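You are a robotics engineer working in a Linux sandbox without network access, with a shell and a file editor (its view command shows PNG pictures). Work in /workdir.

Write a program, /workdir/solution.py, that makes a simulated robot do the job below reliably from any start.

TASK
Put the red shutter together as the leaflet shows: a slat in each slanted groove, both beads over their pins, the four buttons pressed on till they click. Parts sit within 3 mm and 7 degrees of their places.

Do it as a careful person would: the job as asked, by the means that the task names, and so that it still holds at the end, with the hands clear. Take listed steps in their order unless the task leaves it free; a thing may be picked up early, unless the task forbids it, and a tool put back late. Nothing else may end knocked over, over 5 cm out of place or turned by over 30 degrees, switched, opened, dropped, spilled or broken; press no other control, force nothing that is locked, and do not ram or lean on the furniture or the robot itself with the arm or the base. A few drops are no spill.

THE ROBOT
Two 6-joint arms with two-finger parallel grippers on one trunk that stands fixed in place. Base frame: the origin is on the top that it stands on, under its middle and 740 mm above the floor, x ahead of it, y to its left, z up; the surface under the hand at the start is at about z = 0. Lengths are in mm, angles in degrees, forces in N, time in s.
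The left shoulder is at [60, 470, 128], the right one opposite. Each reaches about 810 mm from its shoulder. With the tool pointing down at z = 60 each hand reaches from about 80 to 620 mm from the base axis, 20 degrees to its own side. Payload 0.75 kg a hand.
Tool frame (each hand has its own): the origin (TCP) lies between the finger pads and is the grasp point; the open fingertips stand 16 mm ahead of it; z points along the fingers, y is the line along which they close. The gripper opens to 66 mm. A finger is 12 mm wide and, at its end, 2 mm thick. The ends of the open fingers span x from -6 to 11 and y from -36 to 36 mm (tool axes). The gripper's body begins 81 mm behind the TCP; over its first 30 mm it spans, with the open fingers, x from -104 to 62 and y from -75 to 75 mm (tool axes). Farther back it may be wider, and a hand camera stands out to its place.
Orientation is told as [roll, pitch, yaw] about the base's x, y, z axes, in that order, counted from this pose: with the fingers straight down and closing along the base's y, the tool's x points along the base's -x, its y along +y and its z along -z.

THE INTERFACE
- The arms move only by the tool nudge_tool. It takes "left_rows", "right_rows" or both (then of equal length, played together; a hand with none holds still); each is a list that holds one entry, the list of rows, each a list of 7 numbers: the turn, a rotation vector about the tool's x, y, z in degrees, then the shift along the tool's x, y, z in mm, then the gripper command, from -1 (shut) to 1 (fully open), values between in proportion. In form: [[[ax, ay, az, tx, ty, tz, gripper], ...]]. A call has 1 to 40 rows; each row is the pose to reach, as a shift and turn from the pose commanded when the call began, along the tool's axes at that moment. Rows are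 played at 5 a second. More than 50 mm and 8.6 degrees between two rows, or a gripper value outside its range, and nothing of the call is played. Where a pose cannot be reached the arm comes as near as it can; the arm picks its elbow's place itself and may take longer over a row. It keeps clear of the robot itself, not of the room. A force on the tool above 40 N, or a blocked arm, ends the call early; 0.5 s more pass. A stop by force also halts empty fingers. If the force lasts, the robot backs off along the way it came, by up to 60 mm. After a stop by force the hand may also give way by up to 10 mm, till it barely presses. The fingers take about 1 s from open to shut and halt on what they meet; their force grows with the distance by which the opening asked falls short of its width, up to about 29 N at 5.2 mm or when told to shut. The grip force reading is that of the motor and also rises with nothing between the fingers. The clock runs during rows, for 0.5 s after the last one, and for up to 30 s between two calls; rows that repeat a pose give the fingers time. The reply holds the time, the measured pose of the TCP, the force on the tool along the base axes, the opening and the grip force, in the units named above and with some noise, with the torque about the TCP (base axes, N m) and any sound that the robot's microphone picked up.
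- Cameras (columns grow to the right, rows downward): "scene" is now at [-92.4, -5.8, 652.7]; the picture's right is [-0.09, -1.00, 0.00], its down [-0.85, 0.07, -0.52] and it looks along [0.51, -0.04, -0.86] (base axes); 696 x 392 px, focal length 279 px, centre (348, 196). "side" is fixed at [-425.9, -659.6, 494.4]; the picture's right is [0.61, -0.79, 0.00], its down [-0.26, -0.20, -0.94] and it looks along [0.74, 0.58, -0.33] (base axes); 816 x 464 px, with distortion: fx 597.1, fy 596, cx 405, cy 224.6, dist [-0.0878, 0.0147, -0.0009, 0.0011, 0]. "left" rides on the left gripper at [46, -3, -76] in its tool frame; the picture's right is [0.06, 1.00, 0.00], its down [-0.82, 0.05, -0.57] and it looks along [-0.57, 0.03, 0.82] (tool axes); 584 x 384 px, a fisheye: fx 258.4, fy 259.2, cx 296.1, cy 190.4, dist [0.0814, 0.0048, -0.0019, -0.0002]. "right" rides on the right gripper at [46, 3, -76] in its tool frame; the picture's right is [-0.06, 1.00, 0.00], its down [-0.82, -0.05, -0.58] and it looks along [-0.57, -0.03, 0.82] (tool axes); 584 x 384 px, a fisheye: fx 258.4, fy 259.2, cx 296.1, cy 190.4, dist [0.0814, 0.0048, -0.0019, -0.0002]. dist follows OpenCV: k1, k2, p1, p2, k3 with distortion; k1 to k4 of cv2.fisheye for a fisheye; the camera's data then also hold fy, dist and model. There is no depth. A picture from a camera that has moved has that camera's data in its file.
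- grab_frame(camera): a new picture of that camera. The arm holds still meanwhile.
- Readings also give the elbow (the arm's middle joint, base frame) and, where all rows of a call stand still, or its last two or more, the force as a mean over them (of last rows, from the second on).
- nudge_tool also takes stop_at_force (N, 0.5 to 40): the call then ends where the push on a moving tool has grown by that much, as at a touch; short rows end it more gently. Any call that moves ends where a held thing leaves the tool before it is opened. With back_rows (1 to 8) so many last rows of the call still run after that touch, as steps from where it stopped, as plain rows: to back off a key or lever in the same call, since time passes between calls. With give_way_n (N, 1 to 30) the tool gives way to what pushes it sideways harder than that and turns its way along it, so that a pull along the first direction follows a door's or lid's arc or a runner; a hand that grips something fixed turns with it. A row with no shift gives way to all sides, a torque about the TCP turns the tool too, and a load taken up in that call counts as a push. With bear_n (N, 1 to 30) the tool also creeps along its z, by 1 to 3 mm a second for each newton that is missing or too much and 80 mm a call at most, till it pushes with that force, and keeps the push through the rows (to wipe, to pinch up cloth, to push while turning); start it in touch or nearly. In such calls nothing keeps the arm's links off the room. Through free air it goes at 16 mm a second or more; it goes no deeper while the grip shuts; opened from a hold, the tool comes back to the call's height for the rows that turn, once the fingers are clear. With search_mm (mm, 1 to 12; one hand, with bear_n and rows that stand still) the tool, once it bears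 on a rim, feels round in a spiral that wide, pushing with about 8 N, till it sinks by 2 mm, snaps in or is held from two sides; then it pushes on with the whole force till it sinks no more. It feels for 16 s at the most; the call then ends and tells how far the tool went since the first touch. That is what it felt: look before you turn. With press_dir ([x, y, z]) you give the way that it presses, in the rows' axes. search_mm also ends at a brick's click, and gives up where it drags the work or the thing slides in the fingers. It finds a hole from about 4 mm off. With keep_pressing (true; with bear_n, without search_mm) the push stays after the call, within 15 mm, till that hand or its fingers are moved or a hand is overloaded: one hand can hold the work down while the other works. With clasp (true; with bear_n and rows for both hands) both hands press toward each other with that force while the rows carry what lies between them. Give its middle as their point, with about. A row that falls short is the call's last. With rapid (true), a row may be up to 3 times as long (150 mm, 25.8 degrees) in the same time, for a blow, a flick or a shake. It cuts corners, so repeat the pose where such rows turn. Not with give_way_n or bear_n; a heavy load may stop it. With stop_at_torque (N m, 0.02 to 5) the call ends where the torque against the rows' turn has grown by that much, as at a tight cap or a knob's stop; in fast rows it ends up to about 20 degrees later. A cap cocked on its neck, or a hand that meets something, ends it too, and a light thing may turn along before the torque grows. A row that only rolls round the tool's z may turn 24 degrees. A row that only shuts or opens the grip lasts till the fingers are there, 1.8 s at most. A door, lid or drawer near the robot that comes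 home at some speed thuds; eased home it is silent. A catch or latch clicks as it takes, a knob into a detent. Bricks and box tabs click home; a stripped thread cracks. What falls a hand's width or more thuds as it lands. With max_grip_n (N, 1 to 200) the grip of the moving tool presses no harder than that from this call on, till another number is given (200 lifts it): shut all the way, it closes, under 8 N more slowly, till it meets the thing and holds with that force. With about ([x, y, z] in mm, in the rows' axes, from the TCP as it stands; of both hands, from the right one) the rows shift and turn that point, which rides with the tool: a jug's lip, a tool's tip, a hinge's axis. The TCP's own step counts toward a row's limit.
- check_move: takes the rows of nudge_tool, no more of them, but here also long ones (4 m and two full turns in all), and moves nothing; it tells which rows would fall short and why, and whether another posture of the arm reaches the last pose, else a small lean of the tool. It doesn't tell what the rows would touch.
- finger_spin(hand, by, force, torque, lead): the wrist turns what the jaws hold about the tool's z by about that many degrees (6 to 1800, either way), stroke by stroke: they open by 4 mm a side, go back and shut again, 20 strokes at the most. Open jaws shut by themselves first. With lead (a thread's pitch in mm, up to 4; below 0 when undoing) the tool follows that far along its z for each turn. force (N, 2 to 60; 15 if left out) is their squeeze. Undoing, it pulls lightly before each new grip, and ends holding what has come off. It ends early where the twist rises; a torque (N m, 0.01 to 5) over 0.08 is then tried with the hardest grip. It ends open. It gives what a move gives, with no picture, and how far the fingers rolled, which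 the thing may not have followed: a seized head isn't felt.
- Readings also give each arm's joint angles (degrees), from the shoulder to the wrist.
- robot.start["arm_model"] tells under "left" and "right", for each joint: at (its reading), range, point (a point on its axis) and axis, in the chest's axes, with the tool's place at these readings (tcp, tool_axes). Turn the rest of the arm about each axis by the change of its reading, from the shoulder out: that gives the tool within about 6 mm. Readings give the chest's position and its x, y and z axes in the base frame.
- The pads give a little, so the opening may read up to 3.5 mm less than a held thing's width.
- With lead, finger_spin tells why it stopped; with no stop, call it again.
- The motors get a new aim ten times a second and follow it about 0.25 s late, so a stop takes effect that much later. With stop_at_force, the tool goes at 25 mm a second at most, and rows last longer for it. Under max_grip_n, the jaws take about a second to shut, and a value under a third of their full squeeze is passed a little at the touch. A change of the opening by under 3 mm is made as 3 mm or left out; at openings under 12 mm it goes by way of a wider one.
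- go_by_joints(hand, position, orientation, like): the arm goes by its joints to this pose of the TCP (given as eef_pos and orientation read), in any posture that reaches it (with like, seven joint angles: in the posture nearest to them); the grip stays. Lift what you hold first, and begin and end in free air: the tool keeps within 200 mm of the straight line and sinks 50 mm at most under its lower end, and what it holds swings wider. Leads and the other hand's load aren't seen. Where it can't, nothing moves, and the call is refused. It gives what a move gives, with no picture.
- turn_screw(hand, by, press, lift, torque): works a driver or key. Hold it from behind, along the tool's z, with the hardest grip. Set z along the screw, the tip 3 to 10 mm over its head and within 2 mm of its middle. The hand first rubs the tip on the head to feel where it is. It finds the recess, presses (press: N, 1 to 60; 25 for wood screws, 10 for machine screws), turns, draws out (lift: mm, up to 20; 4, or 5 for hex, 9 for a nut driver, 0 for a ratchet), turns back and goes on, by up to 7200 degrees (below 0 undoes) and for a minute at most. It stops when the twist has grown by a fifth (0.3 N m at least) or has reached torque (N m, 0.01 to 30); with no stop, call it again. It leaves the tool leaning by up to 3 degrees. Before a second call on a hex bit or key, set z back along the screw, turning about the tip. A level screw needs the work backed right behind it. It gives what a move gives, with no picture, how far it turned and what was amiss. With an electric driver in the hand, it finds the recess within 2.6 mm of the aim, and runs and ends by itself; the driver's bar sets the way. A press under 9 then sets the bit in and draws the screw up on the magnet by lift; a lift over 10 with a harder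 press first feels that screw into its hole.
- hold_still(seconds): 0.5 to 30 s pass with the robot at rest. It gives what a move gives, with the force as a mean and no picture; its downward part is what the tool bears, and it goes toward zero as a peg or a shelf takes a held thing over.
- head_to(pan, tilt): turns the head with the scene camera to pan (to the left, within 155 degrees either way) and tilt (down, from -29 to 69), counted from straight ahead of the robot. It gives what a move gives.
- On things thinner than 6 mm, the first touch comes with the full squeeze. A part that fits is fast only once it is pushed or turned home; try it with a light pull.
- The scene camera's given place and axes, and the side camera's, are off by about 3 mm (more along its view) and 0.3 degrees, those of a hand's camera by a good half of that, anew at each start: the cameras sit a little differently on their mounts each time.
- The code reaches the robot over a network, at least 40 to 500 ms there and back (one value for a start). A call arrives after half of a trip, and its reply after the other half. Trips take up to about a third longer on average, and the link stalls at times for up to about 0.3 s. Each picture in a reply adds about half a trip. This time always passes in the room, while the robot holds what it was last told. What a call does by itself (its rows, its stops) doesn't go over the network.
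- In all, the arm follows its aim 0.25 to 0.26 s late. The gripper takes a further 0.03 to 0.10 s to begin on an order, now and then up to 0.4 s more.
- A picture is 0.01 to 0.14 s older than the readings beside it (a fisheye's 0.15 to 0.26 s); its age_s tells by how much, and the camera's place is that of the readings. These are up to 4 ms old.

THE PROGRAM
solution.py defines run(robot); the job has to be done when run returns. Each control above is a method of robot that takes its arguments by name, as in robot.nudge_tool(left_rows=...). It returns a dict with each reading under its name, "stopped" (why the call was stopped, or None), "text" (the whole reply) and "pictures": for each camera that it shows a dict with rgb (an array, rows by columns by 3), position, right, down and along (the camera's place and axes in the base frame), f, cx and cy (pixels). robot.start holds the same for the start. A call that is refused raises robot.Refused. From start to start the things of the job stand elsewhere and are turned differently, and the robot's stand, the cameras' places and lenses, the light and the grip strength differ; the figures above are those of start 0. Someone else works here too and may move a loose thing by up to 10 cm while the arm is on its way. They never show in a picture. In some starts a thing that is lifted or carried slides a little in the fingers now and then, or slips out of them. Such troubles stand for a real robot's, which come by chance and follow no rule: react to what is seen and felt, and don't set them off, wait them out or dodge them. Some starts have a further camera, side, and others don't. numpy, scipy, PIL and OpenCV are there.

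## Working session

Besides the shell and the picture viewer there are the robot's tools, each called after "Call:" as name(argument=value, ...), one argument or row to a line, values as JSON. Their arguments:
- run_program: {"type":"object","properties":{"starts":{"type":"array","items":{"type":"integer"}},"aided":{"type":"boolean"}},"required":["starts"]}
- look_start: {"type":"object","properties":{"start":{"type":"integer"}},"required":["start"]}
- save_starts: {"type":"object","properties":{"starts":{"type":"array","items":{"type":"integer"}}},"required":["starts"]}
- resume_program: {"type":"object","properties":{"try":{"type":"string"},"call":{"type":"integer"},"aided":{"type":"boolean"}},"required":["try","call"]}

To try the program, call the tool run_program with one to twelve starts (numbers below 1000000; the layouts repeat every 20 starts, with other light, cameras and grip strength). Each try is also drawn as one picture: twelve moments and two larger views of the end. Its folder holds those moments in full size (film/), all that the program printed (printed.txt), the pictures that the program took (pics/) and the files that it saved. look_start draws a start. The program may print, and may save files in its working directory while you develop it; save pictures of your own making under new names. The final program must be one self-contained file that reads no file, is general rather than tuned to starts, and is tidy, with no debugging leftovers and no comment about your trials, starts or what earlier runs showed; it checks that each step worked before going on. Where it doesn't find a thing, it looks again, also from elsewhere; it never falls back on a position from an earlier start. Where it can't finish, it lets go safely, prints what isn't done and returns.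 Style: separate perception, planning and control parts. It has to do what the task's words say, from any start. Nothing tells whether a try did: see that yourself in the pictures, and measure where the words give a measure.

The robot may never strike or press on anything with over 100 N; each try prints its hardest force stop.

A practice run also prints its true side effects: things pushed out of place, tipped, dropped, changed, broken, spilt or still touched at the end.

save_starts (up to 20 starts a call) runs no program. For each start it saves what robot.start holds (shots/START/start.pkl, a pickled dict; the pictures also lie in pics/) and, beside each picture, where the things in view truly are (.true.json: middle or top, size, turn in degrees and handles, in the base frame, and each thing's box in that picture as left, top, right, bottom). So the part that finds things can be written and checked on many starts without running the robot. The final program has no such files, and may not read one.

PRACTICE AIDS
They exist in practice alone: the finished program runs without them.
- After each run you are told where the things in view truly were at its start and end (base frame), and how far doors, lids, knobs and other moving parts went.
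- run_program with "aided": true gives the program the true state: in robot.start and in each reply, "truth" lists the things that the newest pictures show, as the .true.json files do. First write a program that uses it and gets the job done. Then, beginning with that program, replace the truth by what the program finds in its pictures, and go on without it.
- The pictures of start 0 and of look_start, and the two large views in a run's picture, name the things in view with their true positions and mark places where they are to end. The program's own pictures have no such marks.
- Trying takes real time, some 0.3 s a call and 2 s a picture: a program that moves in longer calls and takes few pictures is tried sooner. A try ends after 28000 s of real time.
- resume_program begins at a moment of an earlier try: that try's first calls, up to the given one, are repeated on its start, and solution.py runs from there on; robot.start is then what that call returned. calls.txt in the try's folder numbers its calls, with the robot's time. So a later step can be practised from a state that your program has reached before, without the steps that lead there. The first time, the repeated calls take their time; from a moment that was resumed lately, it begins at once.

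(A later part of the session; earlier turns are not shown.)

```bash
cd /workdir; cat src/g_arm.py src/f_z_plans.py; cat hooks.py
```

```text
# ============================== control ==============================

CAMERA_SEATS = {"left": (46.4, -2.8, -76.0), "right": (46.4, 2.8, -76.0)}        # in the tools' axes


class Link:
    """The robot, with its newest readings."""

    def __init__(self, robot):
        self.robot, self.reading, self.clicked = robot, dict(robot.start), False
        self.chest = from_axes(np.array(robot.start["chest axes"]).T, robot.start["chest position"])

    def call(self, name, **arguments):
        try:
            reply = getattr(self.robot, name)(**arguments)
        except self.robot.Refused as refusal:
            raise Blocked(str(refusal)) from refusal
        self.reading.update(reply)
        self.clicked |= any(sound in str(reply.get("heard", "")) for sound in ("click", "snap"))
        return reply

    def picture(self, camera):
        return View(self.call("grab_frame", camera=camera)["pictures"][camera])


class Friction:
    """How far each joint's aim has to lead it, from its load and the way it moves; learnt as the arm lands."""

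    USUAL = np.array([[0, 0.14, 0, 0], [-0.1, 0.2, -0.15, 0.09], [-0.1, 0.2, -0.1, 0.03],
                      [0, 0.15, -0.2, 0], [0.05, 0.17, -0.2, 0], [0, 0.17, 0, 0]])
    SPREAD, NOISE = np.array([0.08, 0.08, 0.03, 0.03]), 0.1

    def __init__(self):
        self.factors = self.USUAL.copy()
        self.doubt = np.tile(np.diag(self.SPREAD ** 2), (6, 1, 1))

    @staticmethod
    def terms(loads, way):
        return np.stack([np.ones(6), way, loads, way * np.abs(loads)], 1)

    def lead(self, loads, way):
        return (self.factors * self.terms(loads, way)).sum(1)

    def learn(self, loads, way, lead):
        surprise = np.clip(lead - self.lead(loads, way), -0.3, 0.3)
        for j, terms in enumerate(self.terms(loads, way)):
            if way[j]:
                self.doubt[j, :2, :2] += np.eye(2) * 0.012 ** 2
                gain = self.doubt[j] @ terms / (terms @ self.doubt[j] @ terms + self.NOISE ** 2)
                self.factors[j] += gain * surprise[j]
                self.doubt[j] -= np.outer(gain, terms @ self.doubt[j])


class Arm:
    """One arm: `model` is the arm as its readings tell it, `chain` as it truly is."""

    STIFFNESS = np.radians([60, 245, 225, 57, 85, 10])          # N m a degree

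    def __init__(self, link, side):
        self.link, self.side = link, side
        self.aim, self.aim_known = self.read(), False
        mount = inv(self.aim) @ View(link.robot.start["pictures"][side]).place
        mount[:3, 3] = CAMERA_SEATS[side]
        self.model = self.chain = Chain(link.reading["arm_model"][side], link.chest, mount)
        self.friction = Friction()
        self.opening, self.part, self.held = self.width(), None, None

    def value(self, name):
        return self.link.reading[f"{self.side}_{name}"]

    def read(self):
        return tool_pose(self.value("eef_pos"), self.value("orientation"))

    def width(self):
        return self.value("width")

    def gap(self):
        return max(self.opening, self.width())

    def holds(self, form):
        return -4 < self.width() - SIZES[form][1] < 3

    def joints(self):
        rough = np.array(self.value("joint angles"))[JOINTS]
        exact = self.model.solve(self.read(), rough)
        return rough if exact is None or np.abs(exact - rough).max() > 3 else exact

    def place(self):
        return self.chain.forward(self.joints())

    def look(self):
        view = self.link.picture(self.side)
        view.joints = self.joints()
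        self.locate(view)
        return view

    def locate(self, view):
        view.tool = self.chain.forward(view.joints)
        view.place = view.tool @ self.chain.mount

    def aim_for(self, q, way=np.zeros(6), push=None):
        """The aim that brings the joints there, moving that way; push is a point and a force to bring to bear on it."""
        aim = q + self.friction.lead(self.model.loads(q), way)
        if push is not None:
            _, axes, points = self.chain.frames(q)
            aim = aim + (np.cross(push[0] - points, push[1]) * axes).sum(1) / 1000 / self.STIFFNESS
        return self.model.forward(aim)

    def renew_aim(self):
        """Sets the aim afresh to where the arm is; for free air."""
        aim = self.aim_for(self.joints())
        angles = Rotation.from_matrix(aim[:3, :3] @ DOWN).as_euler("xyz", degrees=True)
        self.link.call("go_by_joints", hand=self.side, position=aim[:3, 3].tolist(), orientation=angles.tolist(),
                       like=list(self.value("joint angles")))
        self.aim, self.aim_known = aim, True

    def play(self, aims, **options):
        """Plays these aims, one a row. Tells whether all of them were played."""
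        grip = float(np.clip(self.opening / 33 - 1, -1, 1))
        aims = [step for a, b in zip([self.aim, *aims], aims) for step in steps_between(a, b, 48, 8)]
        for first in range(0, len(aims), 40):
            some = aims[first:first + 40]
            steps = [inv(self.aim) @ aim for aim in some]
            rows = [[*turn_of(step).tolist(), *step[:3, 3].tolist(), grip] for step in steps]
            reply = self.link.call("nudge_tool", **{f"{self.side}_rows": [rows]}, **options)
            self.aim = some[-1]
            if reply["stopped"] or "short by" in reply["text"]:
                self.aim, self.aim_known = self.aim_for(self.joints()), False
                return False
        return True

    def paced(self, path, pace):
        """The path cut into rows of at most so many millimetres, with a gentle start and end."""
        poses = [self.chain.forward(q) for q in path]
        steps = np.array([gap(a, b) for a, b in zip(poses, poses[1:])])
        costs = np.maximum(np.linalg.norm(steps[:, :3], axis=1) / pace, np.linalg.norm(steps[:, 3:], axis=1) / 6.5)
        marks = np.r_[0, np.cumsum(costs + 1e-6)]
        shares = np.r_[0.5, np.ones(int(np.ceil(max(marks[-1] - 1.1, 0)))), 0.4, 0.2]
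        stops = np.r_[0, np.cumsum(shares)] / shares.sum() * marks[-1]
        return np.stack([np.interp(stops, marks, joint) for joint in np.transpose(path)], 1)

    def follow(self, path, pace=38.0, free=True, **options):
        """Goes along a path of postures, each joint's aim leading it by its friction."""
        rows = self.paced(path, pace)
        changes = np.diff(rows, axis=0)
        moves = np.abs(changes).sum(0) > 0.07
        ways = np.sign(changes) * moves
        aims = [self.aim_for(q, way) for q, way in zip([rows[0], *rows[1:], rows[-1]], [ways[0], *ways, ways[-1]])]
        done = self.play(aims, **options)
        if done and free:
            read, loads = self.joints(), self.model.loads(rows[-1])
            slid = np.abs(rows[-1] - rows[max(-5, -len(rows))]) > 0.5
            aimed = self.model.solve(self.aim, read)
            if self.aim_known and aimed is not None:
                self.friction.learn(loads, ways[-1] * slid, aimed - read)
        return done

    def push(self, point, force):
        """Brings this force to bear on a point that the hand touches."""
        q = self.joints()
        way = np.sign(np.linalg.solve(self.chain.jacobian(q)[1], np.r_[force, 0, 0, 0])) * [0, 1, 1, 0, 0, 0]
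        return self.play([self.aim_for(q, way, (point, force))] * 2)

    def grip(self, opening, rows=2):
        self.opening = opening
        self.play([self.aim] * rows)


OPENINGS = {"slat": 20.0, "flat slat": 46.0, "bead": 35.0, "button": 30.0}      # the fingers as they come to a part
RELEASES = {"slat": 14.0, "bead": 35.0, "button": 28.0}                         # and as they leave it in its seat
LEANS = {"slat": (0, 10, 20), "flat slat": (0, 20, -20), "bead": (0, 12), "button": (0, 14, 28, -14, -28, -40)}
SEAT_HEIGHTS = {"slat": (18, 67), "bead": (2, 47), "button": (0, 47)}      # the lowest and highest stop over a seat
LOOK_FROM, WIDE = 50.0, 66.0
PASSING, SETTING_DOWN = 6, 100          # what these ways to change the grip cost in merit
TIGHTEST = -4                           # the least clearance at a grip, since the blocks are larger than the things
FALLEN = 50                             # the merit of taking a fallen part, which may lie on others

# From a slat's axes in the hand that gives it to its axes in the hand that takes it, and how far the first points down.
HANDOVERS = {"slat": ([turned((0, 180, 0))], 0),
             "flat slat": ([turned((0, 0, 180)) @ turned((quarter, 0, 0)) for quarter in (90, -90)], 45)}


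def hold(form, lean):
    """A part's pose in the tool's axes: fingers across its y, leaning so that they point toward its +x."""
    tips = {"slat": (-34, 0, -2), "flat slat": (-34, 0, -3 + 0.1 * abs(lean)), "bead": (-94, 0, -3.2),
            "button": (0.1 * lean, 0, -5.2 + 0.1 * abs(lean))}[form]
    return inv(pose(tips, (0, -lean, 0)) @ tool_pose((0, 0, 0)) @ pose((-2, 0, -16)))


def backed(tool, by=LOOK_FROM):
    return tool @ pose((0, 0, -by))


class Way:
    """How an arm holds a part at one place: the turn of the part's axes about their z, and the fingers' lean."""

    def __init__(self, arm, spin, lean, merit):
        self.arm, self.spin, self.lean, self.merit = arm, turned((0, 0, spin)), lean, merit


class Planner:
    """Chooses arms, grips and paths."""

    def __init__(self, bench):
        self.bench = bench
        self.failed = []            # the tool's poses in grips that came to nothing
        self.tightest = TIGHTEST

    def other(self, arm):
        return self.bench.arms[arm is self.bench.arms[0]]

    def space(self, arm, opening=None, without=(), alone=False):
        other, blocks = self.other(arm), self.bench.obstacles(without)
        if not alone:
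            blocks += arm_blocks(other.chain, other.joints(), other.gap())
            blocks += [Box(other.place() @ other.held, SIZES[other.part.form])] if other.part else []
        load = None
        if arm.part:        # with room for it to slide and droop in the fingers
            size = SIZES[arm.part.form]
            load = Box(arm.held, size + Z * (10 + 0.1 * size[0]))
        return Space(arm.chain, blocks, arm.gap() if opening is None else opening, load)

    @staticmethod
    def rest(arm, ahead=210, out=0, height=230):
        x, y, _ = arm.chain.shoulder
        return arm.chain.posture(tool_pose((x + ahead, y + np.sign(y) * out, height)))

    def viewpoint(self, point, across):
        """An arm and a posture from which its camera sees this point, with the fingers' line near that direction."""
        arms = sorted(self.bench.arms, key=lambda arm: norm(arm.chain.shoulder - point))
        spaces = [self.space(arm, WIDE, alone=True) for arm in arms]
        for lean, distance in ((0, 190), (18, 190), (0, 140), (35, 170), (50, 150)):
            for arm, space in zip(arms, spaces):
                options = []
                for bearing, spin in itertools.product(range(0, 360 if lean else 1, 45), range(0, 360, 30)):
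                    leaning = pose(point, lean * turned((0, 0, bearing))[:3, 0])
                    tool = leaning @ tool_pose((0, 0, 0), (0, 0, spin)) @ pose((30, 0, -distance))
                    q = space.allows(tool, 25, 8)
                    if q is not None:
                        options.append((100 * abs(tool[:3, 1] @ across) - abs(q[5]) / 10, q))
                if options:
                    return arm, max(options, key=lambda option: option[0])[1]
        raise Blocked("no arm can look there")

    def merit(self, space, tools, ease):
        """How comfortable the worst of these poses is; None if one is out of reach or too tight."""
        worst = np.inf
        for tool in tools:
            q = space.chain.posture(tool)
            if q is None or space.chain.ease(q) < ease:
                return None
            clearance = space.clearance(q, with_load=False)
            if clearance < self.tightest:
                return None
            comfort = min(space.chain.ease(q), 20) + 3 * min(clearance, 4) + 10 * min(clearance, 0) - abs(q[5]) / 30
            worst = min(worst, comfort)
        return worst

    def ways(self, arm, form, place, opening, leans=(), heights=None, without=(), grip=None):
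        """The best way for each lean in which this arm can hold a part at this place, or for a given grip.

        The hand has to get there from these heights, or else along its fingers."""
        space, best = self.space(arm, opening, without, alone=True), {}
        grips = {lean: hold(form, lean) for lean in leans} if grip is None else {0: grip}
        for (lean, held), spin in itertools.product(grips.items(), range(0, 360, 20 if form == "button" else 180)):
            tool = place @ turned((0, 0, spin)) @ inv(held)
            if any(norm(gap(tool, other)) < 12 for other in self.failed):
                continue
            tools = [shifted(tool, place[:3, 2] * h) for h in heights] if heights else [tool, backed(tool)]
            merit = self.merit(space, tools, 6 if grip is None else 2)
            if merit is not None and (lean not in best or merit - abs(lean) / 4 > best[lean].merit):
                best[lean] = Way(arm, spin, lean, merit - abs(lean) / 4)
        return sorted(best.values(), key=lambda way: -way.merit)

    def takes(self, part):
        return [way for arm in self.bench.arms
                for way in self.ways(arm, part.form, part.place, OPENINGS[part.form], LEANS[part.form], without=[part])]

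    def puts(self, arm, kind, seat, grip=None):
        leans = (0,) if kind == "slat" else LEANS[kind]
        return self.ways(arm, kind, self.bench.frame @ seat, RELEASES[kind], leans, SEAT_HEIGHTS[kind], grip=grip)

    def delivery(self, arm):
        """The best way to seat the part that this arm holds; None if it had better change its grip."""
        part = arm.part
        own = self.puts(arm, part.kind, part.seat, arm.held)
        if part.kind == "slat":
            square = part.form == "slat" and norm(gap(arm.held, hold("slat", 0))[3:]) < 8
            rivals = self.puts(self.other(arm), "slat", part.seat)
            own = [way for way in own if square and all(way.merit >= rival.merit - PASSING for rival in rivals)]
        return own[0] if own else None

    @staticmethod
    def change_of_grip(part, take, put):
        if (take.arm, take.lean, part.form) == (put.arm, put.lean, part.kind):
            return 0
        return PASSING * (1 if take.arm is not put.arm else 3) if part.kind == "slat" else SETTING_DOWN

    def options(self, parts, seats):
        """For each part and seat, the best take and put: in one grip if that can be."""
        puts = [[way for arm in self.bench.arms for way in self.puts(arm, parts[0].kind, seat)] for seat in seats]
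        table = {}
        for part in parts:
            takes = self.takes(part)
            for index, ends in enumerate(puts):
                pairs = [(a.merit + b.merit - self.change_of_grip(part, a, b) + FALLEN * (part.form != part.kind), a, b)
                         for a in takes for b in ends]
                if pairs:
                    table[part, index] = max(pairs, key=lambda pair: pair[0])
        return table

    def choose(self, kind, seats):
        """The part, its seat and the way to take it, for the next step. If there is none, more is allowed next time."""
        parts = self.bench.loose(kind)
        table = self.options(parts, seats)
        self.tightest = TIGHTEST if table else max(self.tightest - 3, 2.5 * TIGHTEST)
        if not table:
            self.failed.clear()
            return None
        best = (-np.inf, None)
        for order in itertools.permutations(parts + [None] * (len(seats) - len(parts)), len(seats)):
            pairs = [pair for pair in zip(order, range(len(seats))) if pair in table]
            total = sum(table[pair][0] + 1000 for pair in pairs)
            if pairs and total > best[0]:
                best = (total, pairs[0])
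        part, index = best[1]
        return part, seats[index], table[part, index][1]

    def free_spot(self, arm, seat=None):
        """A pose on the bare table where the arm can set its part down; with a seat, handy for taking it there."""
        form = arm.part.form
        space, here = self.space(arm, alone=True), arm.place()[:3, 3]
        ends = [] if seat is None else [way for each in self.bench.arms for way in self.puts(each, form, seat)]
        spots = [Part(form, pose((x, y, SIZES[form][2] / 2), (0, 0, yaw))) for x in range(60, 461, 40)
                 for y in range(-400, 401, 40) for yaw in ((0,) if form == "button" else (0, 90))]
        rooms = {spot: space.room(spot.block().surface(12), 50) for spot in spots}
        for spot in sorted(spots, key=lambda spot: norm(spot.place[:3, 3] - here) - 12 * rooms[spot]):
            if rooms[spot] <= 8:
                continue
            ways = self.ways(arm, form, spot.place, OPENINGS[form], heights=(6, LOOK_FROM), grip=arm.held)
            if ways and (not ends or any(a.merit > 15 and not self.change_of_grip(spot, a, b)
                                         for a in self.takes(spot) for b in ends)):
                return spot.place @ ways[0].spin
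        raise Blocked(f"no room to set the {form} down")

    def meeting(self, giver):
        """Where the giver is to hold out its slat to the other hand, and the turn to the slat's axes in that hand."""
        taker, (turns, dip), options = self.other(giver), HANDOVERS[giver.part.form], []
        spaces, side = [self.space(arm, alone=True) for arm in (giver, taker, taker)], np.sign(giver.chain.shoulder[1])
        for x, z, spin, turn in itertools.product((260, 320, 380), (210, 250, 300), range(0, 360, 30), turns):
            place = pose((x, 0, z), ((dip - 90) * side, 0, 0)) @ turned((0, 0, spin))
            taking = place @ turn @ inv(hold("slat", 0))
            tools = (place @ inv(giver.held), taking, backed(taking))
            postures = [space.chain.posture(tool) for space, tool in zip(spaces, tools)]
            if all(q is not None and giver.chain.ease(q) > 15 for q in postures):
                twist = max(np.abs(q[[3, 5]]).max() for q in postures)
                options.append((z + 2 * twist, place, turn, postures))
        for _, place, turn, postures in sorted(options, key=lambda option: option[0]):
            if all(space.clearance(q) > 30 for space, q in zip(spaces, postures)):
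                return place, turn
        raise Blocked("no place to pass the slat from hand to hand")

# ---- dev hooks
import pickle,time,traceback
np.set_printoptions(precision=2,suppress=True,linewidth=200)
LOG=[]
import builtins
_TXT=open('log.txt','w')
def print(*a):
    builtins.print(*a,file=_TXT,flush=True)
    if str(a[0]).startswith(('Giving','Not done','Traceback','The ','Setback')): builtins.print(*a)
def note(*a): LOG.append(a)
_call=Link.call
def call(self,name,**k):
    self.n=getattr(self,'n',0)+1
    r=_call(self,name,**k)
    extra=[l for l in r['text'].split('\n') if not l.startswith(('clock','left_','right_','chest','head pan','stops so far','stopped')) and 'joints allow' not in l] if name!='grab_frame' else []
    if extra or r.get('stopped'): print('  [%d]'%self.n,name,(r.get('stopped') or '')[:150],' | '.join(extra)[:200])
    note('call',self.n,name,k,{a:b for a,b in r.items() if a not in('pictures','text')}); return r
Link.call=call
_pic=Link.picture
def picture(self,camera):
    v=_pic(self,camera); self.p=getattr(self,'p',-1)+1; v.n=self.p; note('pic',v.n,self.n); v.camera=camera; return v
Link.picture=picture
_fit=fit_shape
def fit_shape(view,shape,seen,spread,reaches=(8,5,3,2),pivot=None,blockers=()):
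    f=_fit(view,shape,seen,spread,reaches,pivot,blockers)
    name=[k for k,v in globals().items() if v is shape and k.endswith('SHAPE')]
    rec=('fit',getattr(view,'n',-1),getattr(view,'camera','scene'),name[0] if name else '?',seen,spread,reaches,pivot,[(b.place,2*b.half) for b in blockers],f.seen,f.count,f.share,view.place.copy(),getattr(view,'joints',None),f.covariance)
    f.rec=rec
    return f
_fit_in=fit_in
LAST={}
def fit_in(view,shape,place,*a,**k):
    f=_fit_in(view,shape,place,*a,**k); LOG.append(f.rec+(place,)); LAST.setdefault('fits',[]).append('%d/%.2f'%(f.count,f.share)+('/%.2f'%f.fair)*bool(f.fair!=f.share)); return f
def fits(): return ' '.join(LAST.pop('fits',[])[:6])
_learn=Friction.learn
def learn(self,loads,way,lead):
    note('land',id(self),loads,way,lead,self.lead(loads,way)); _learn(self,loads,way,lead)
Friction.learn=learn
def six(t): return np.r_[t[:3,3],turn_of(t)].round(1)
def wrap(cls,name,before=None,after=None):
    f=getattr(cls,name)
    def g(self,*a,**k):
        s=before(self,*a,**k) if before else None
        r=f(self,*a,**k)
        if after: after(self,r,s,*a,**k)
        return r
    setattr(cls,name,g)
def pn(link): return 'c%d p%d'%(getattr(link,'n',0),getattr(link,'p',-1))
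wrap(Job,'take',lambda J,part,seat,way: print(pn(J.link),'TAKE',part.form,part.place[:3,3].round(),'->',seat[:3,3].round(),way.arm.side,way.lean,'t=%.0f'%J.link.reading['clock']))
wrap(Job,'look_for',lambda J,*a: fits(),lambda J,r,s,forms,point,*a: print(pn(J.link),'look',*forms,point.round(),'lacking',J.bench.lacking(forms[0].split()[-1])))
wrap(Job,'pass_slat',lambda J,g: print(pn(J.link),' PASS'))
wrap(Job,'set_down',lambda J,*a: print(pn(J.link),' SET DOWN'))
def _a(J,r,s,arm,place,fitting):
    LAST['place']=place=lifted(place,-fitting.above); print('   above',six(inv(place)@arm.place()@arm.held),arm.side)
wrap(Job,'line_up',None,_a)
def _a(J,r,s,arm,seat):
    place=LAST.pop('place'); note('lower',arm.part.kind,arm.side,r)
    print('   last',six(inv(place)@arm.place()@arm.held),'F',arm.value('wrist_force')) if r else print('   MISS')
wrap(Job,'insert',lambda *a: LAST.pop('place',0),_a)
def _a(J,r,s,arm,place): print('   stand d',gap(s[0],arm.held)[2].round(1),'calls',J.link.n-s[1],'F',arm.value('wrist_force'))
wrap(Job,'stand',lambda J,arm,*a: (arm.held,J.link.n),_a)
def _b(B,arm,view,*a): fits(); return arm.held
def _a(B,r,s,arm,view,*a):
    d=gap(s,arm.held).round(1)
    if 'place' in LAST: print('   p%d stage'%view.n,six(inv(LAST['place'])@arm.place()@arm.held),'F',arm.value('wrist_force'),'d',d,fits(),'' if r else 'NOFIT')
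    else: print('   p%d held d'%view.n,d,fits(),'' if r else 'NOFIT')
wrap(Bench,'see_held',_b,_a)
wrap(Bench,'see_frame',lambda *a: fits(),lambda B,r,s,arm,view: print('   p%d NOFRAME'%view.n,fits()) if r is B.frame and B.free_seats('bead') else None)
wrap(Bench,'see_seated',lambda *a: fits(),lambda B,r,s,arm,view,part: print('   p%d seated'%view.n,None if r is None else round(r,1),fits()))
_off=Bench.see_offered
def see_offered(view,place):
    fits(); r=_off(view,place); print('   p%d offered'%view.n,'NOFIT' if r is place else six(inv(place)@r),fits()); return r
Bench.see_offered=staticmethod(see_offered)
def _b(A,*a): return six(inv(LAST['place'])@A.place()@A.held)[:3] if A.part and 'place' in LAST else None
def _a(A,r,s,point,force): print('   push',round(norm(force),1),A.value('eef_pos'),A.value('wrist_force')) if s is None else print('   coax',s,'->',_b(A),A.value('wrist_force'))
wrap(Arm,'push',_b,_a)
def dump(): pickle.dump(LOG,open('log.pkl','wb'))
_run=run
def run(robot):
    t=time.time(); c=time.process_time()
    try: (go if 'go' in globals() else _run)(robot)
    except Exception: print(traceback.format_exc()[-1200:])
    finally: dump(); print('END real %.0f cpu %.0f'%(time.time()-t,time.process_time()-c))

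# ---- snapshots
SNAPS=[]; SIGHT=[]
wrap(Calibration,'learn_grip',lambda C,arm,seen: SIGHT.append((arm.side,seen)))
wrap(Calibration,'learn_frame',lambda C,arm,joints,fit: SIGHT.append((arm.side,joints,fit.seen,fit.covariance)))
def seat_index(p): return next((i for i,s in enumerate(SEATS[p.kind]) if s is p.seat),None)
def snapshot(J,*a):
    B=J.bench; ix=lambda p: None if p is None else B.parts.index(p)
    SNAPS.append(copy.deepcopy(dict(n=J.link.n,p=J.link.p,frame=B.frame,leaflet=(B.leaflet.place,2*B.leaflet.half),first=B.calibration.first_frame,values=B.calibration.values,sight=list(SIGHT),
      parts=[(p.form,p.place,seat_index(p),p.seated) for p in B.parts],stands=[(0,b.place,2*b.half) for b in B.stands],
      arms=[(a.aim,a.aim_known,a.opening,ix(a.part),a.held,a.friction.factors,a.friction.doubt) for a in J.arms],
      tries=J.tries,misses=J.misses,unchecked=J.unchecked and (J.arms.index(J.unchecked[0]),ix(J.unchecked[1]),J.unchecked[2]),trail=J.trail,clicked=J.link.clicked,
      reading={k:v for k,v in J.link.reading.items() if k not in('pictures','text','truth')})))
wrap(Job,'advance',snapshot)
def restore(robot,start,S):
    now=robot.start
    class R:
        Refused=robot.Refused
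        def __getattr__(s,k): return getattr(robot,k)
    r=R(); r.start=start; J=Job(r); B=J.bench
    J.link.reading.update(S['reading']); J.link.n=0; J.link.p=-1; J.link.clicked=S['clicked']
    B.frame=S['frame']; B.leaflet=Box(*S['leaflet']); C=B.calibration=Calibration(J.arms,S['first']); C.values=S['values']
    real=C.learn; C.learn=lambda arm,m: C.sightings.append([arm,m,None])
    for s in S['sight']:
        arm=J.arms[s[0]=='right']
        C.learn_grip(arm,s[1]) if len(s)==2 else C.learn_frame(arm,s[1],Fit(s[2],s[3]))
    del C.learn
    for a in J.arms: a.chain=C.chain(a,C.values)
    for kind,place,seat,seated in S['parts']:
        p=Part(kind,place); p.seat=None if seat is None else SEATS[p.kind][seat]; p.seated=seated; B.parts.append(p)
    B.stands=[b for k,p,s in S['stands'] for b in ([c.moved(lifted(p,14)) for c in STANDS['slat']] if abs(s[0]-124)<.1 else [Box(p,s)])]
    for a,(aim,known,op,part,held,f,d) in zip(J.arms,S['arms']):
        a.aim,a.aim_known,a.opening,a.part,a.held=aim,known,op,None if part is None else B.parts[part],held; a.friction.factors,a.friction.doubt=f,d
    u=S['unchecked']; J.unchecked=u and (J.arms[u[0]],B.parts[u[1]],u[2]); J.trail=S['trail']; J.tries=S.get('tries',0); J.misses=S.get('misses',0)
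    return J
def slim(start):
    s=dict(start); s['pictures']={k:{**v,'rgb':np.zeros((8,8,3),np.uint8)} for k,v in start['pictures'].items()}; s.pop('truth',0); return s
_init=Job.__init__
def __init__(J,robot): _init(J,robot); LAST['start']=slim(robot.start)
Job.__init__=__init__
def dump(): pickle.dump(LOG,open('log.pkl','wb')); pickle.dump((LAST.get('start'),SNAPS),open('snaps.pkl','wb'))
def carry_on(J):
    J.prepare=lambda: None
    try: J.assemble()
    except (Blocked,GiveUp) as t: print(f"Giving up: {t}.")
    J.withdraw(); J.report()
```

```bash
cd /workdir; cat s3.py; echo ------; cat s4.py; echo -----; cat t49.py; echo -----; cat dev.py; echo ----; cat mkres.py; echo ---; cat s1.py; ls runs | tail -30
```

```text
# all spreads on every logged held-slat picture
import os; os.environ['OMP_NUM_THREADS']=os.environ['OPENBLAS_NUM_THREADS']='1'
from dev import *
import re
from multiprocessing import Pool
def ends(v,f):
    sh=HELD_SLAT_SHAPE; idx,px,nr,cr=sh.visible(v,f.seen,()); off,found,hid,fad=find_edges(v,px,nr,cr,sh.paint,2); e=sh.edge[idx]; ok=found&(np.abs(off)<1)
    return [ok[np.isin(e,g)].mean() if np.isin(e,g).any() else -1 for g in([2,3],[4,5])]
def job(r):
    L=loadlog(r); out=[]; done=set(); txt=open(rundir(r)+'/log.txt').read()
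    for l in L:
        if l[0]!='fit' or l[3]!='HELD_SLAT_SHAPE' or l[1] in done: continue
        done.add(l[1]); m=re.search(r'   p%d (stage|held)'%l[1],txt)
        if not m: continue
        role=m.group(1) if list(l[5])==HELD['slat'][0] else 'hover'
        v=loadview(r,l[1]); v.place=l[12]; fs=[]
        for sp in (CARRIED if role=='hover' else HELD['slat']):
            f=fit_in(v,HELD_SLAT_SHAPE,l[-1],sp,(14,10,7,5,3,2),(),v.place@l[7],24); d=inv(l[-1])@f.place
            fs.append((f.share,f.fair,f.count,np.r_[d[:3,3],turn_of(d)],ends(v,f)))
            if f.share>.9 and f.fair>.9: break
        out.append((r,l[1],role,fs))
    return out
R=sum(Pool(2).map(job,[os.path.basename(d) for p in sys.argv[1:] for d in sorted(glob.glob('runs/%s*'%p))],1),[])
pickle.dump(R,open('/tmp/s3.pkl','wb'))
------
import pickle,numpy as np
np.set_printoptions(precision=1,suppress=True,linewidth=220)
R=pickle.load(open('/tmp/s3.pkl','rb')); R=[r for r in R if not(r[0]=='034_start56' and r[1]>74)]
for role in('hover','held','stage'):
    S=[r for r in R if r[2]==role]; print(role,len(S),'far end unseen in first',sum(r[3][0][4][0]<.5 for r in S))
    for r in S:
        f=r[3]
        if f[0][4][0]<.5 or any(g[0]>f[0][0]+.08 and np.abs(g[3]-f[0][3]).max()>1 for g in f[1:]): print('  ',r[0],r[1],' | '.join('%.2f/%.2f far%.1f %s'%(g[0],g[1],g[4][0],g[3][[0,2,4]]) for g in f))
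-----
# re-run logged held / seated fits with the present code
from dev import *
from multiprocessing import Pool
def job(r):
    L=loadlog(r); out=[]; done=set()
    for l in L:
        if l[0]!='fit' or l[2]=='scene' or (l[1],l[3]) in done: continue
        seated=l[3]=='SLAT_SHAPE' and abs(l[-1][2,2])<.9
        held=l[3] in('HELD_SLAT_SHAPE','BUTTON_SHAPE','BEAD_SHAPE') and norm(l[4][:3,3])<(125 if l[3]=='BUTTON_SHAPE' else 140 if l[3]!='BEAD_SHAPE' else 200) and list(l[5])[:2] in([2.5,1.5],[2,1],[3,1.5])
        if not(seated or held): continue
        done.add((l[1],l[3])); v=loadview(r,l[1]); v.place=l[12]; bl=[Box(v.place@a,b) for a,b in l[8]]
        if seated:
            f=fit_part(v,SEATED_SHAPES['slat'],[l[-1]],SEATED['slat'],bl)
            out.append(('seated',r,l[1],f and max(apply(inv(l[-1])@f.place,X*e*SLAT/2)[2] for e in(1,-1)),f and f.fair))
        else:
            kind={'HELD_SLAT_SHAPE':'slat','BUTTON_SHAPE':'button','BEAD_SHAPE':'bead'}[l[3]]
            if kind=='bead': continue
            f=fit_part(v,[HELD_SHAPES[kind]],[l[-1]],HELD[kind],pivot=v.place@l[7])
            old=[m for m in L if m[0]=='fit' and m[1]==l[1] and m[3]==l[3]][-1]
            out.append((kind,r,l[1],f and np.r_[(inv(old[9])@f.seen)[:3,3],turn_of(inv(old[9])@f.seen)],f and f.fair,old[11],f and f.count,old[10]))
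    return out
R=sum(Pool(2).map(job,[os.path.basename(d) for p in sys.argv[1:] for d in sorted(glob.glob('runs/%s*'%p))]),[])
S=[r for r in R if r[0]=='seated']; print('seated',len(S),[r[1:] for r in S if r[3] is None or abs(r[3])>2],np.percentile([r[4] for r in S if r[4]],[0,5,50]))
for kind in('slat','button'):
    S=[r for r in R if r[0]==kind]; print(kind,len(S),'nofit',[(r[1][-2:],r[2],round(r[5],2)) for r in S if r[3] is None])
    G=[r for r in S if r[3] is not None]; print(' fair',np.percentile([r[4] for r in G],[0,5,50]),'diff sd',np.std([r[3] for r in G],0),np.mean([r[3] for r in G],0))
    for r in G:
        if np.abs(r[3][:3]).max()>1: print('   ',r[1:3],r[3].round(1),np.round(r[4:],2))
-----
import glob,pickle,sys
exec(''.join(open(f).read() for f in sorted(glob.glob('/workdir/src/*.py'))))
np.set_printoptions(precision=2,suppress=True,linewidth=220)
def save(n,rgb): cv2.imwrite('/workdir/v/'+n+'.png',np.ascontiguousarray(np.clip(rgb,0,255).astype(np.uint8)[...,::-1]))
def overlay(view,items,s=2,blockers=()):
    im=cv2.resize(view.rgb,None,fx=s,fy=s,interpolation=cv2.INTER_CUBIC).clip(0,255).astype(np.uint8)
    for shape,seen in items:
        idx,px,n,cr=shape.visible(view,seen,blockers)
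        if not len(idx): continue
        off,found,hid,fad=find_edges(view,px,n,cr,shape.paint,2)
        for p,o,f,h in zip(px,off,found,hid):
            col=(0,255,0) if f and abs(o)<.8 else ((0,128,255) if h else (255,255,0))
            cv2.circle(im,tuple(np.round((p+.5)*s-.5).astype(int)),1,col,-1)
    return im
def grid(ims,cols):
    ims=list(ims)
    while len(ims)%cols: ims.append(np.zeros_like(ims[0]))
    return np.vstack([np.hstack(ims[i:i+cols]) for i in range(0,len(ims),cols)])
class FakeRobot:
    class Refused(Exception): pass
    def __init__(s,k):
        import truth; s.start=truth.start(k)
import json,os
def rundir(r): return sorted(glob.glob('/workdir/runs/%03d_*'%r))[0] if isinstance(r,int) else '/workdir/runs/'+r
def loadlog(r): return pickle.load(open(rundir(r)+'/log.pkl','rb'))
def picfiles(r): return [f for f in sorted(glob.glob(rundir(r)+'/pics/*.png'),key=lambda f:int(os.path.basename(f).split('_')[0])) if not os.path.basename(f).startswith('000')]
def loadview(r,n):
    f=picfiles(r)[n]
    d=json.load(open(f[:-4]+'.json')); d['rgb']=cv2.imread(f)[...,::-1]
    return View(d)
def showfits(r,ns,s=1.5,cols=3,name='a',crop=None):
    L=loadlog(r); ims=[]
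    for n in ns:
        v=loadview(r,n); im=cv2.resize(v.rgb,None,fx=s,fy=s,interpolation=cv2.INTER_CUBIC).clip(0,255).astype(np.uint8)
        for l in L:
            if l[0]=='fit' and l[1]==n and l[3] in globals():
                shape=globals()[l[3]]; idx,px,nr,cr=shape.visible(v,l[9],[Box(a,b) for a,b in l[8]])
                if not len(idx): continue
                off,found,hid,fad=find_edges(v,px,nr,cr,shape.paint,2)
                for p,o,f,h in zip(px,off,found,hid):
                    col=(0,255,0) if f and abs(o)<.8 else ((0,128,255) if h else (255,255,0))
                    cv2.circle(im,tuple(np.round((p+.5)*s-.5).astype(int)),1,col,-1)
        if crop: im=im[int(crop[1]*s):int(crop[3]*s),int(crop[0]*s):int(crop[2]*s)].copy()
        cv2.putText(im,str(n),(5,18),0,.6,(0,255,255),2); ims.append(im)
    h=max(i.shape[0] for i in ims); w=max(i.shape[1] for i in ims)
    save(name,grid([np.pad(i,((0,h-i.shape[0]),(0,w-i.shape[1]),(0,0))) for i in ims],cols))
def bestfits(r,shape):
    best={}
    for l in loadlog(r):
        if l[0]=='fit' and l[3]==shape and l[2]!='scene' and (l[1] not in best or l[11]*min(l[10],30)>best[l[1]][11]*min(best[l[1]][10],30)): best[l[1]]=l
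    return best
def zoom(v,shape,seen,blockers=(),half=None,size=300,text='',dots=True):
    c=v.pixels(seen[:3,3]); half=half or max(20,int(258*20/norm(seen[:3,3]))); s=size/(2*half)
    M=np.array([[s,0,size/2-s*c[0]],[0,s,size/2-s*c[1]]]); im=cv2.warpAffine(v.rgb,M,(size,size),flags=cv2.INTER_CUBIC).clip(0,255).astype(np.uint8)
    idx,px,nr,cr=shape.visible(v,seen,blockers)
    if len(idx) and dots:
        off,found,hid,fad=find_edges(v,px,nr,cr,shape.paint,2)
        for p,o,f,h in zip(px,off,found,hid):
            cv2.circle(im,tuple(np.round(M@np.r_[p,1]).astype(int)),2,(0,255,0) if f and abs(o)<.8 else ((0,128,255) if h else (255,255,0)),-1)
    cv2.putText(im,text,(5,18),0,.55,(0,255,255),2); return im
def calls(r,p0,p1,side=None):
    L=loadlog(r); pic={l[1]:l[2] for l in L if l[0]=='pic'}
    for l in L:
        if l[0]=='call' and pic[p0]<=l[1]<=pic.get(p1,1e9):
            k,rep=l[3],l[4]
            if l[2]=='grab_frame': print(l[1],'pic',[n for n in pic if pic[n]==l[1]],k); continue
            for s in ('left','right'):
                if s+'_rows' in k or k.get('hand')==s: print(l[1],l[2],s,len(k[s+'_rows'][0]) if s+'_rows' in k else '',rep['clock'],rep[s+'_eef_pos'],rep[s+'_orientation'],'F',rep[s+'_wrist_force'],'w',rep[s+'_width'],rep[s+'_grasp_force'],rep['stopped'] or '')
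----
# mkres.py run [call] : lists the snapshots, or writes res.py for the one at that call
import sys,pickle,base64,zlib
start,S=pickle.load(open('/workdir/runs/'+sys.argv[1]+'/snaps.pkl','rb'))
if len(sys.argv)<3:
    print(' '.join('%d:%d%s%s'%(s['n'],sum(p[3] for p in s['parts']),'h'*any(a[3] is not None for a in s['arms']),'u'*bool(s['unchecked'])) for s in S))
else:
    s=[s for s in S if s['n']==int(sys.argv[2])][-1]
    open('/workdir/res.py','w').write("\nimport base64,zlib\nSTART,SNAP=pickle.loads(zlib.decompress(base64.b64decode(%r)))\ndef go(robot): (step if 'step' in globals() else carry_on)(restore(robot,START,SNAP))\n"%base64.b64encode(zlib.compress(pickle.dumps((start,s)))))
---
import glob,re,sys,numpy as np
np.set_printoptions(precision=2,suppress=True,linewidth=220)
def nums(s): return np.array([float(x) for x in re.findall(r'-?\d+\.?\d*(?:e[-+]?\d+)?',s)])
def parse(pats):
    R=[]
    for pat in pats:
      for f in sorted(glob.glob('/workdir/runs/%s_*/log.txt'%pat)):
        kind=None;cur=None
        for l in open(f):
            if 'TAKE' in l: kind=l.split('TAKE')[1].split('[')[0].strip(); seat=nums(l.split('->')[1].split(']')[0]); cur=None
            elif l.startswith('   above'): cur=dict(run=f.split('/')[-2],kind=kind,seat=seat,above=nums(l.split('[')[1].split(']')[0]),side=l.split()[-1],st=[],ok=None,seen='-'); R.append(cur)
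            elif ' stage ' in l and cur is not None:
                p=re.findall(r'\[([^\]]*)\]',l); cur['st'].append(dict(p=int(l.split()[0][1:]),pose=nums(p[0]),F=nums(p[1]),d=nums(p[2]),fits=l.split(']')[-1].strip()))
            elif 'MISS' in l and cur is not None: cur['ok']=False
            elif l.startswith('   last') and cur is not None: cur['ok']=True
            elif ' seated ' in l and cur is not None and cur['seen']=='-': cur['seen']=l.split()[2]
    return R
if __name__=='__main__':
  for pat in ('030','034','039'):
    R=[r for r in parse([pat]) if 'slat' in r['kind'] and r['st']]
    a=np.array([r['above'] for r in R]); s=np.array([r['st'][0]['pose'] for r in R])
    print(pat,len(R),'miss',sum(r['ok'] is False for r in R),'above x',a[:,0].mean().round(2),a[:,0].std().round(2),'stage1',s[:,:3].mean(0),s[:,:3].std(0),'drift',(s-a)[:,0].mean().round(2),(s-a)[:,0].std().round(2))
    g=np.array([r['st'][1]['pose'] for r in R if r['ok'] and r['seen']!='None']); print('   good stage 2',g.mean(0),g.std(0),'h pct',np.percentile(g[:,2],[50,90,97,100]))
    for r in R:
        if not r['ok'] or r['seen']=='None' or r['st'][-1]['pose'][2]>20 or abs(r['st'][0]['pose'][0])>1.6: print('  ',r['run'],r['side'],r['seat'][1],r['ok'],r['seen'],'a',r['above'][:2],*[('p%d'%t['p'],t['pose'][[0,1,2,4]].tolist()) for t in r['st']])
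034_start59
034_start60
034_start61
034_start62
034_start63
035_start56
036_start56
037_start61
038_start64
038_start65
038_start66
038_start67
038_start68
038_start69
038_start70
038_start71
038_start72
038_start73
038_start74
038_start75
039_start66
039_start67
039_start69
039_start70
039_start71
039_start73
040_start73
041_start73
042_start73
043_start73
```

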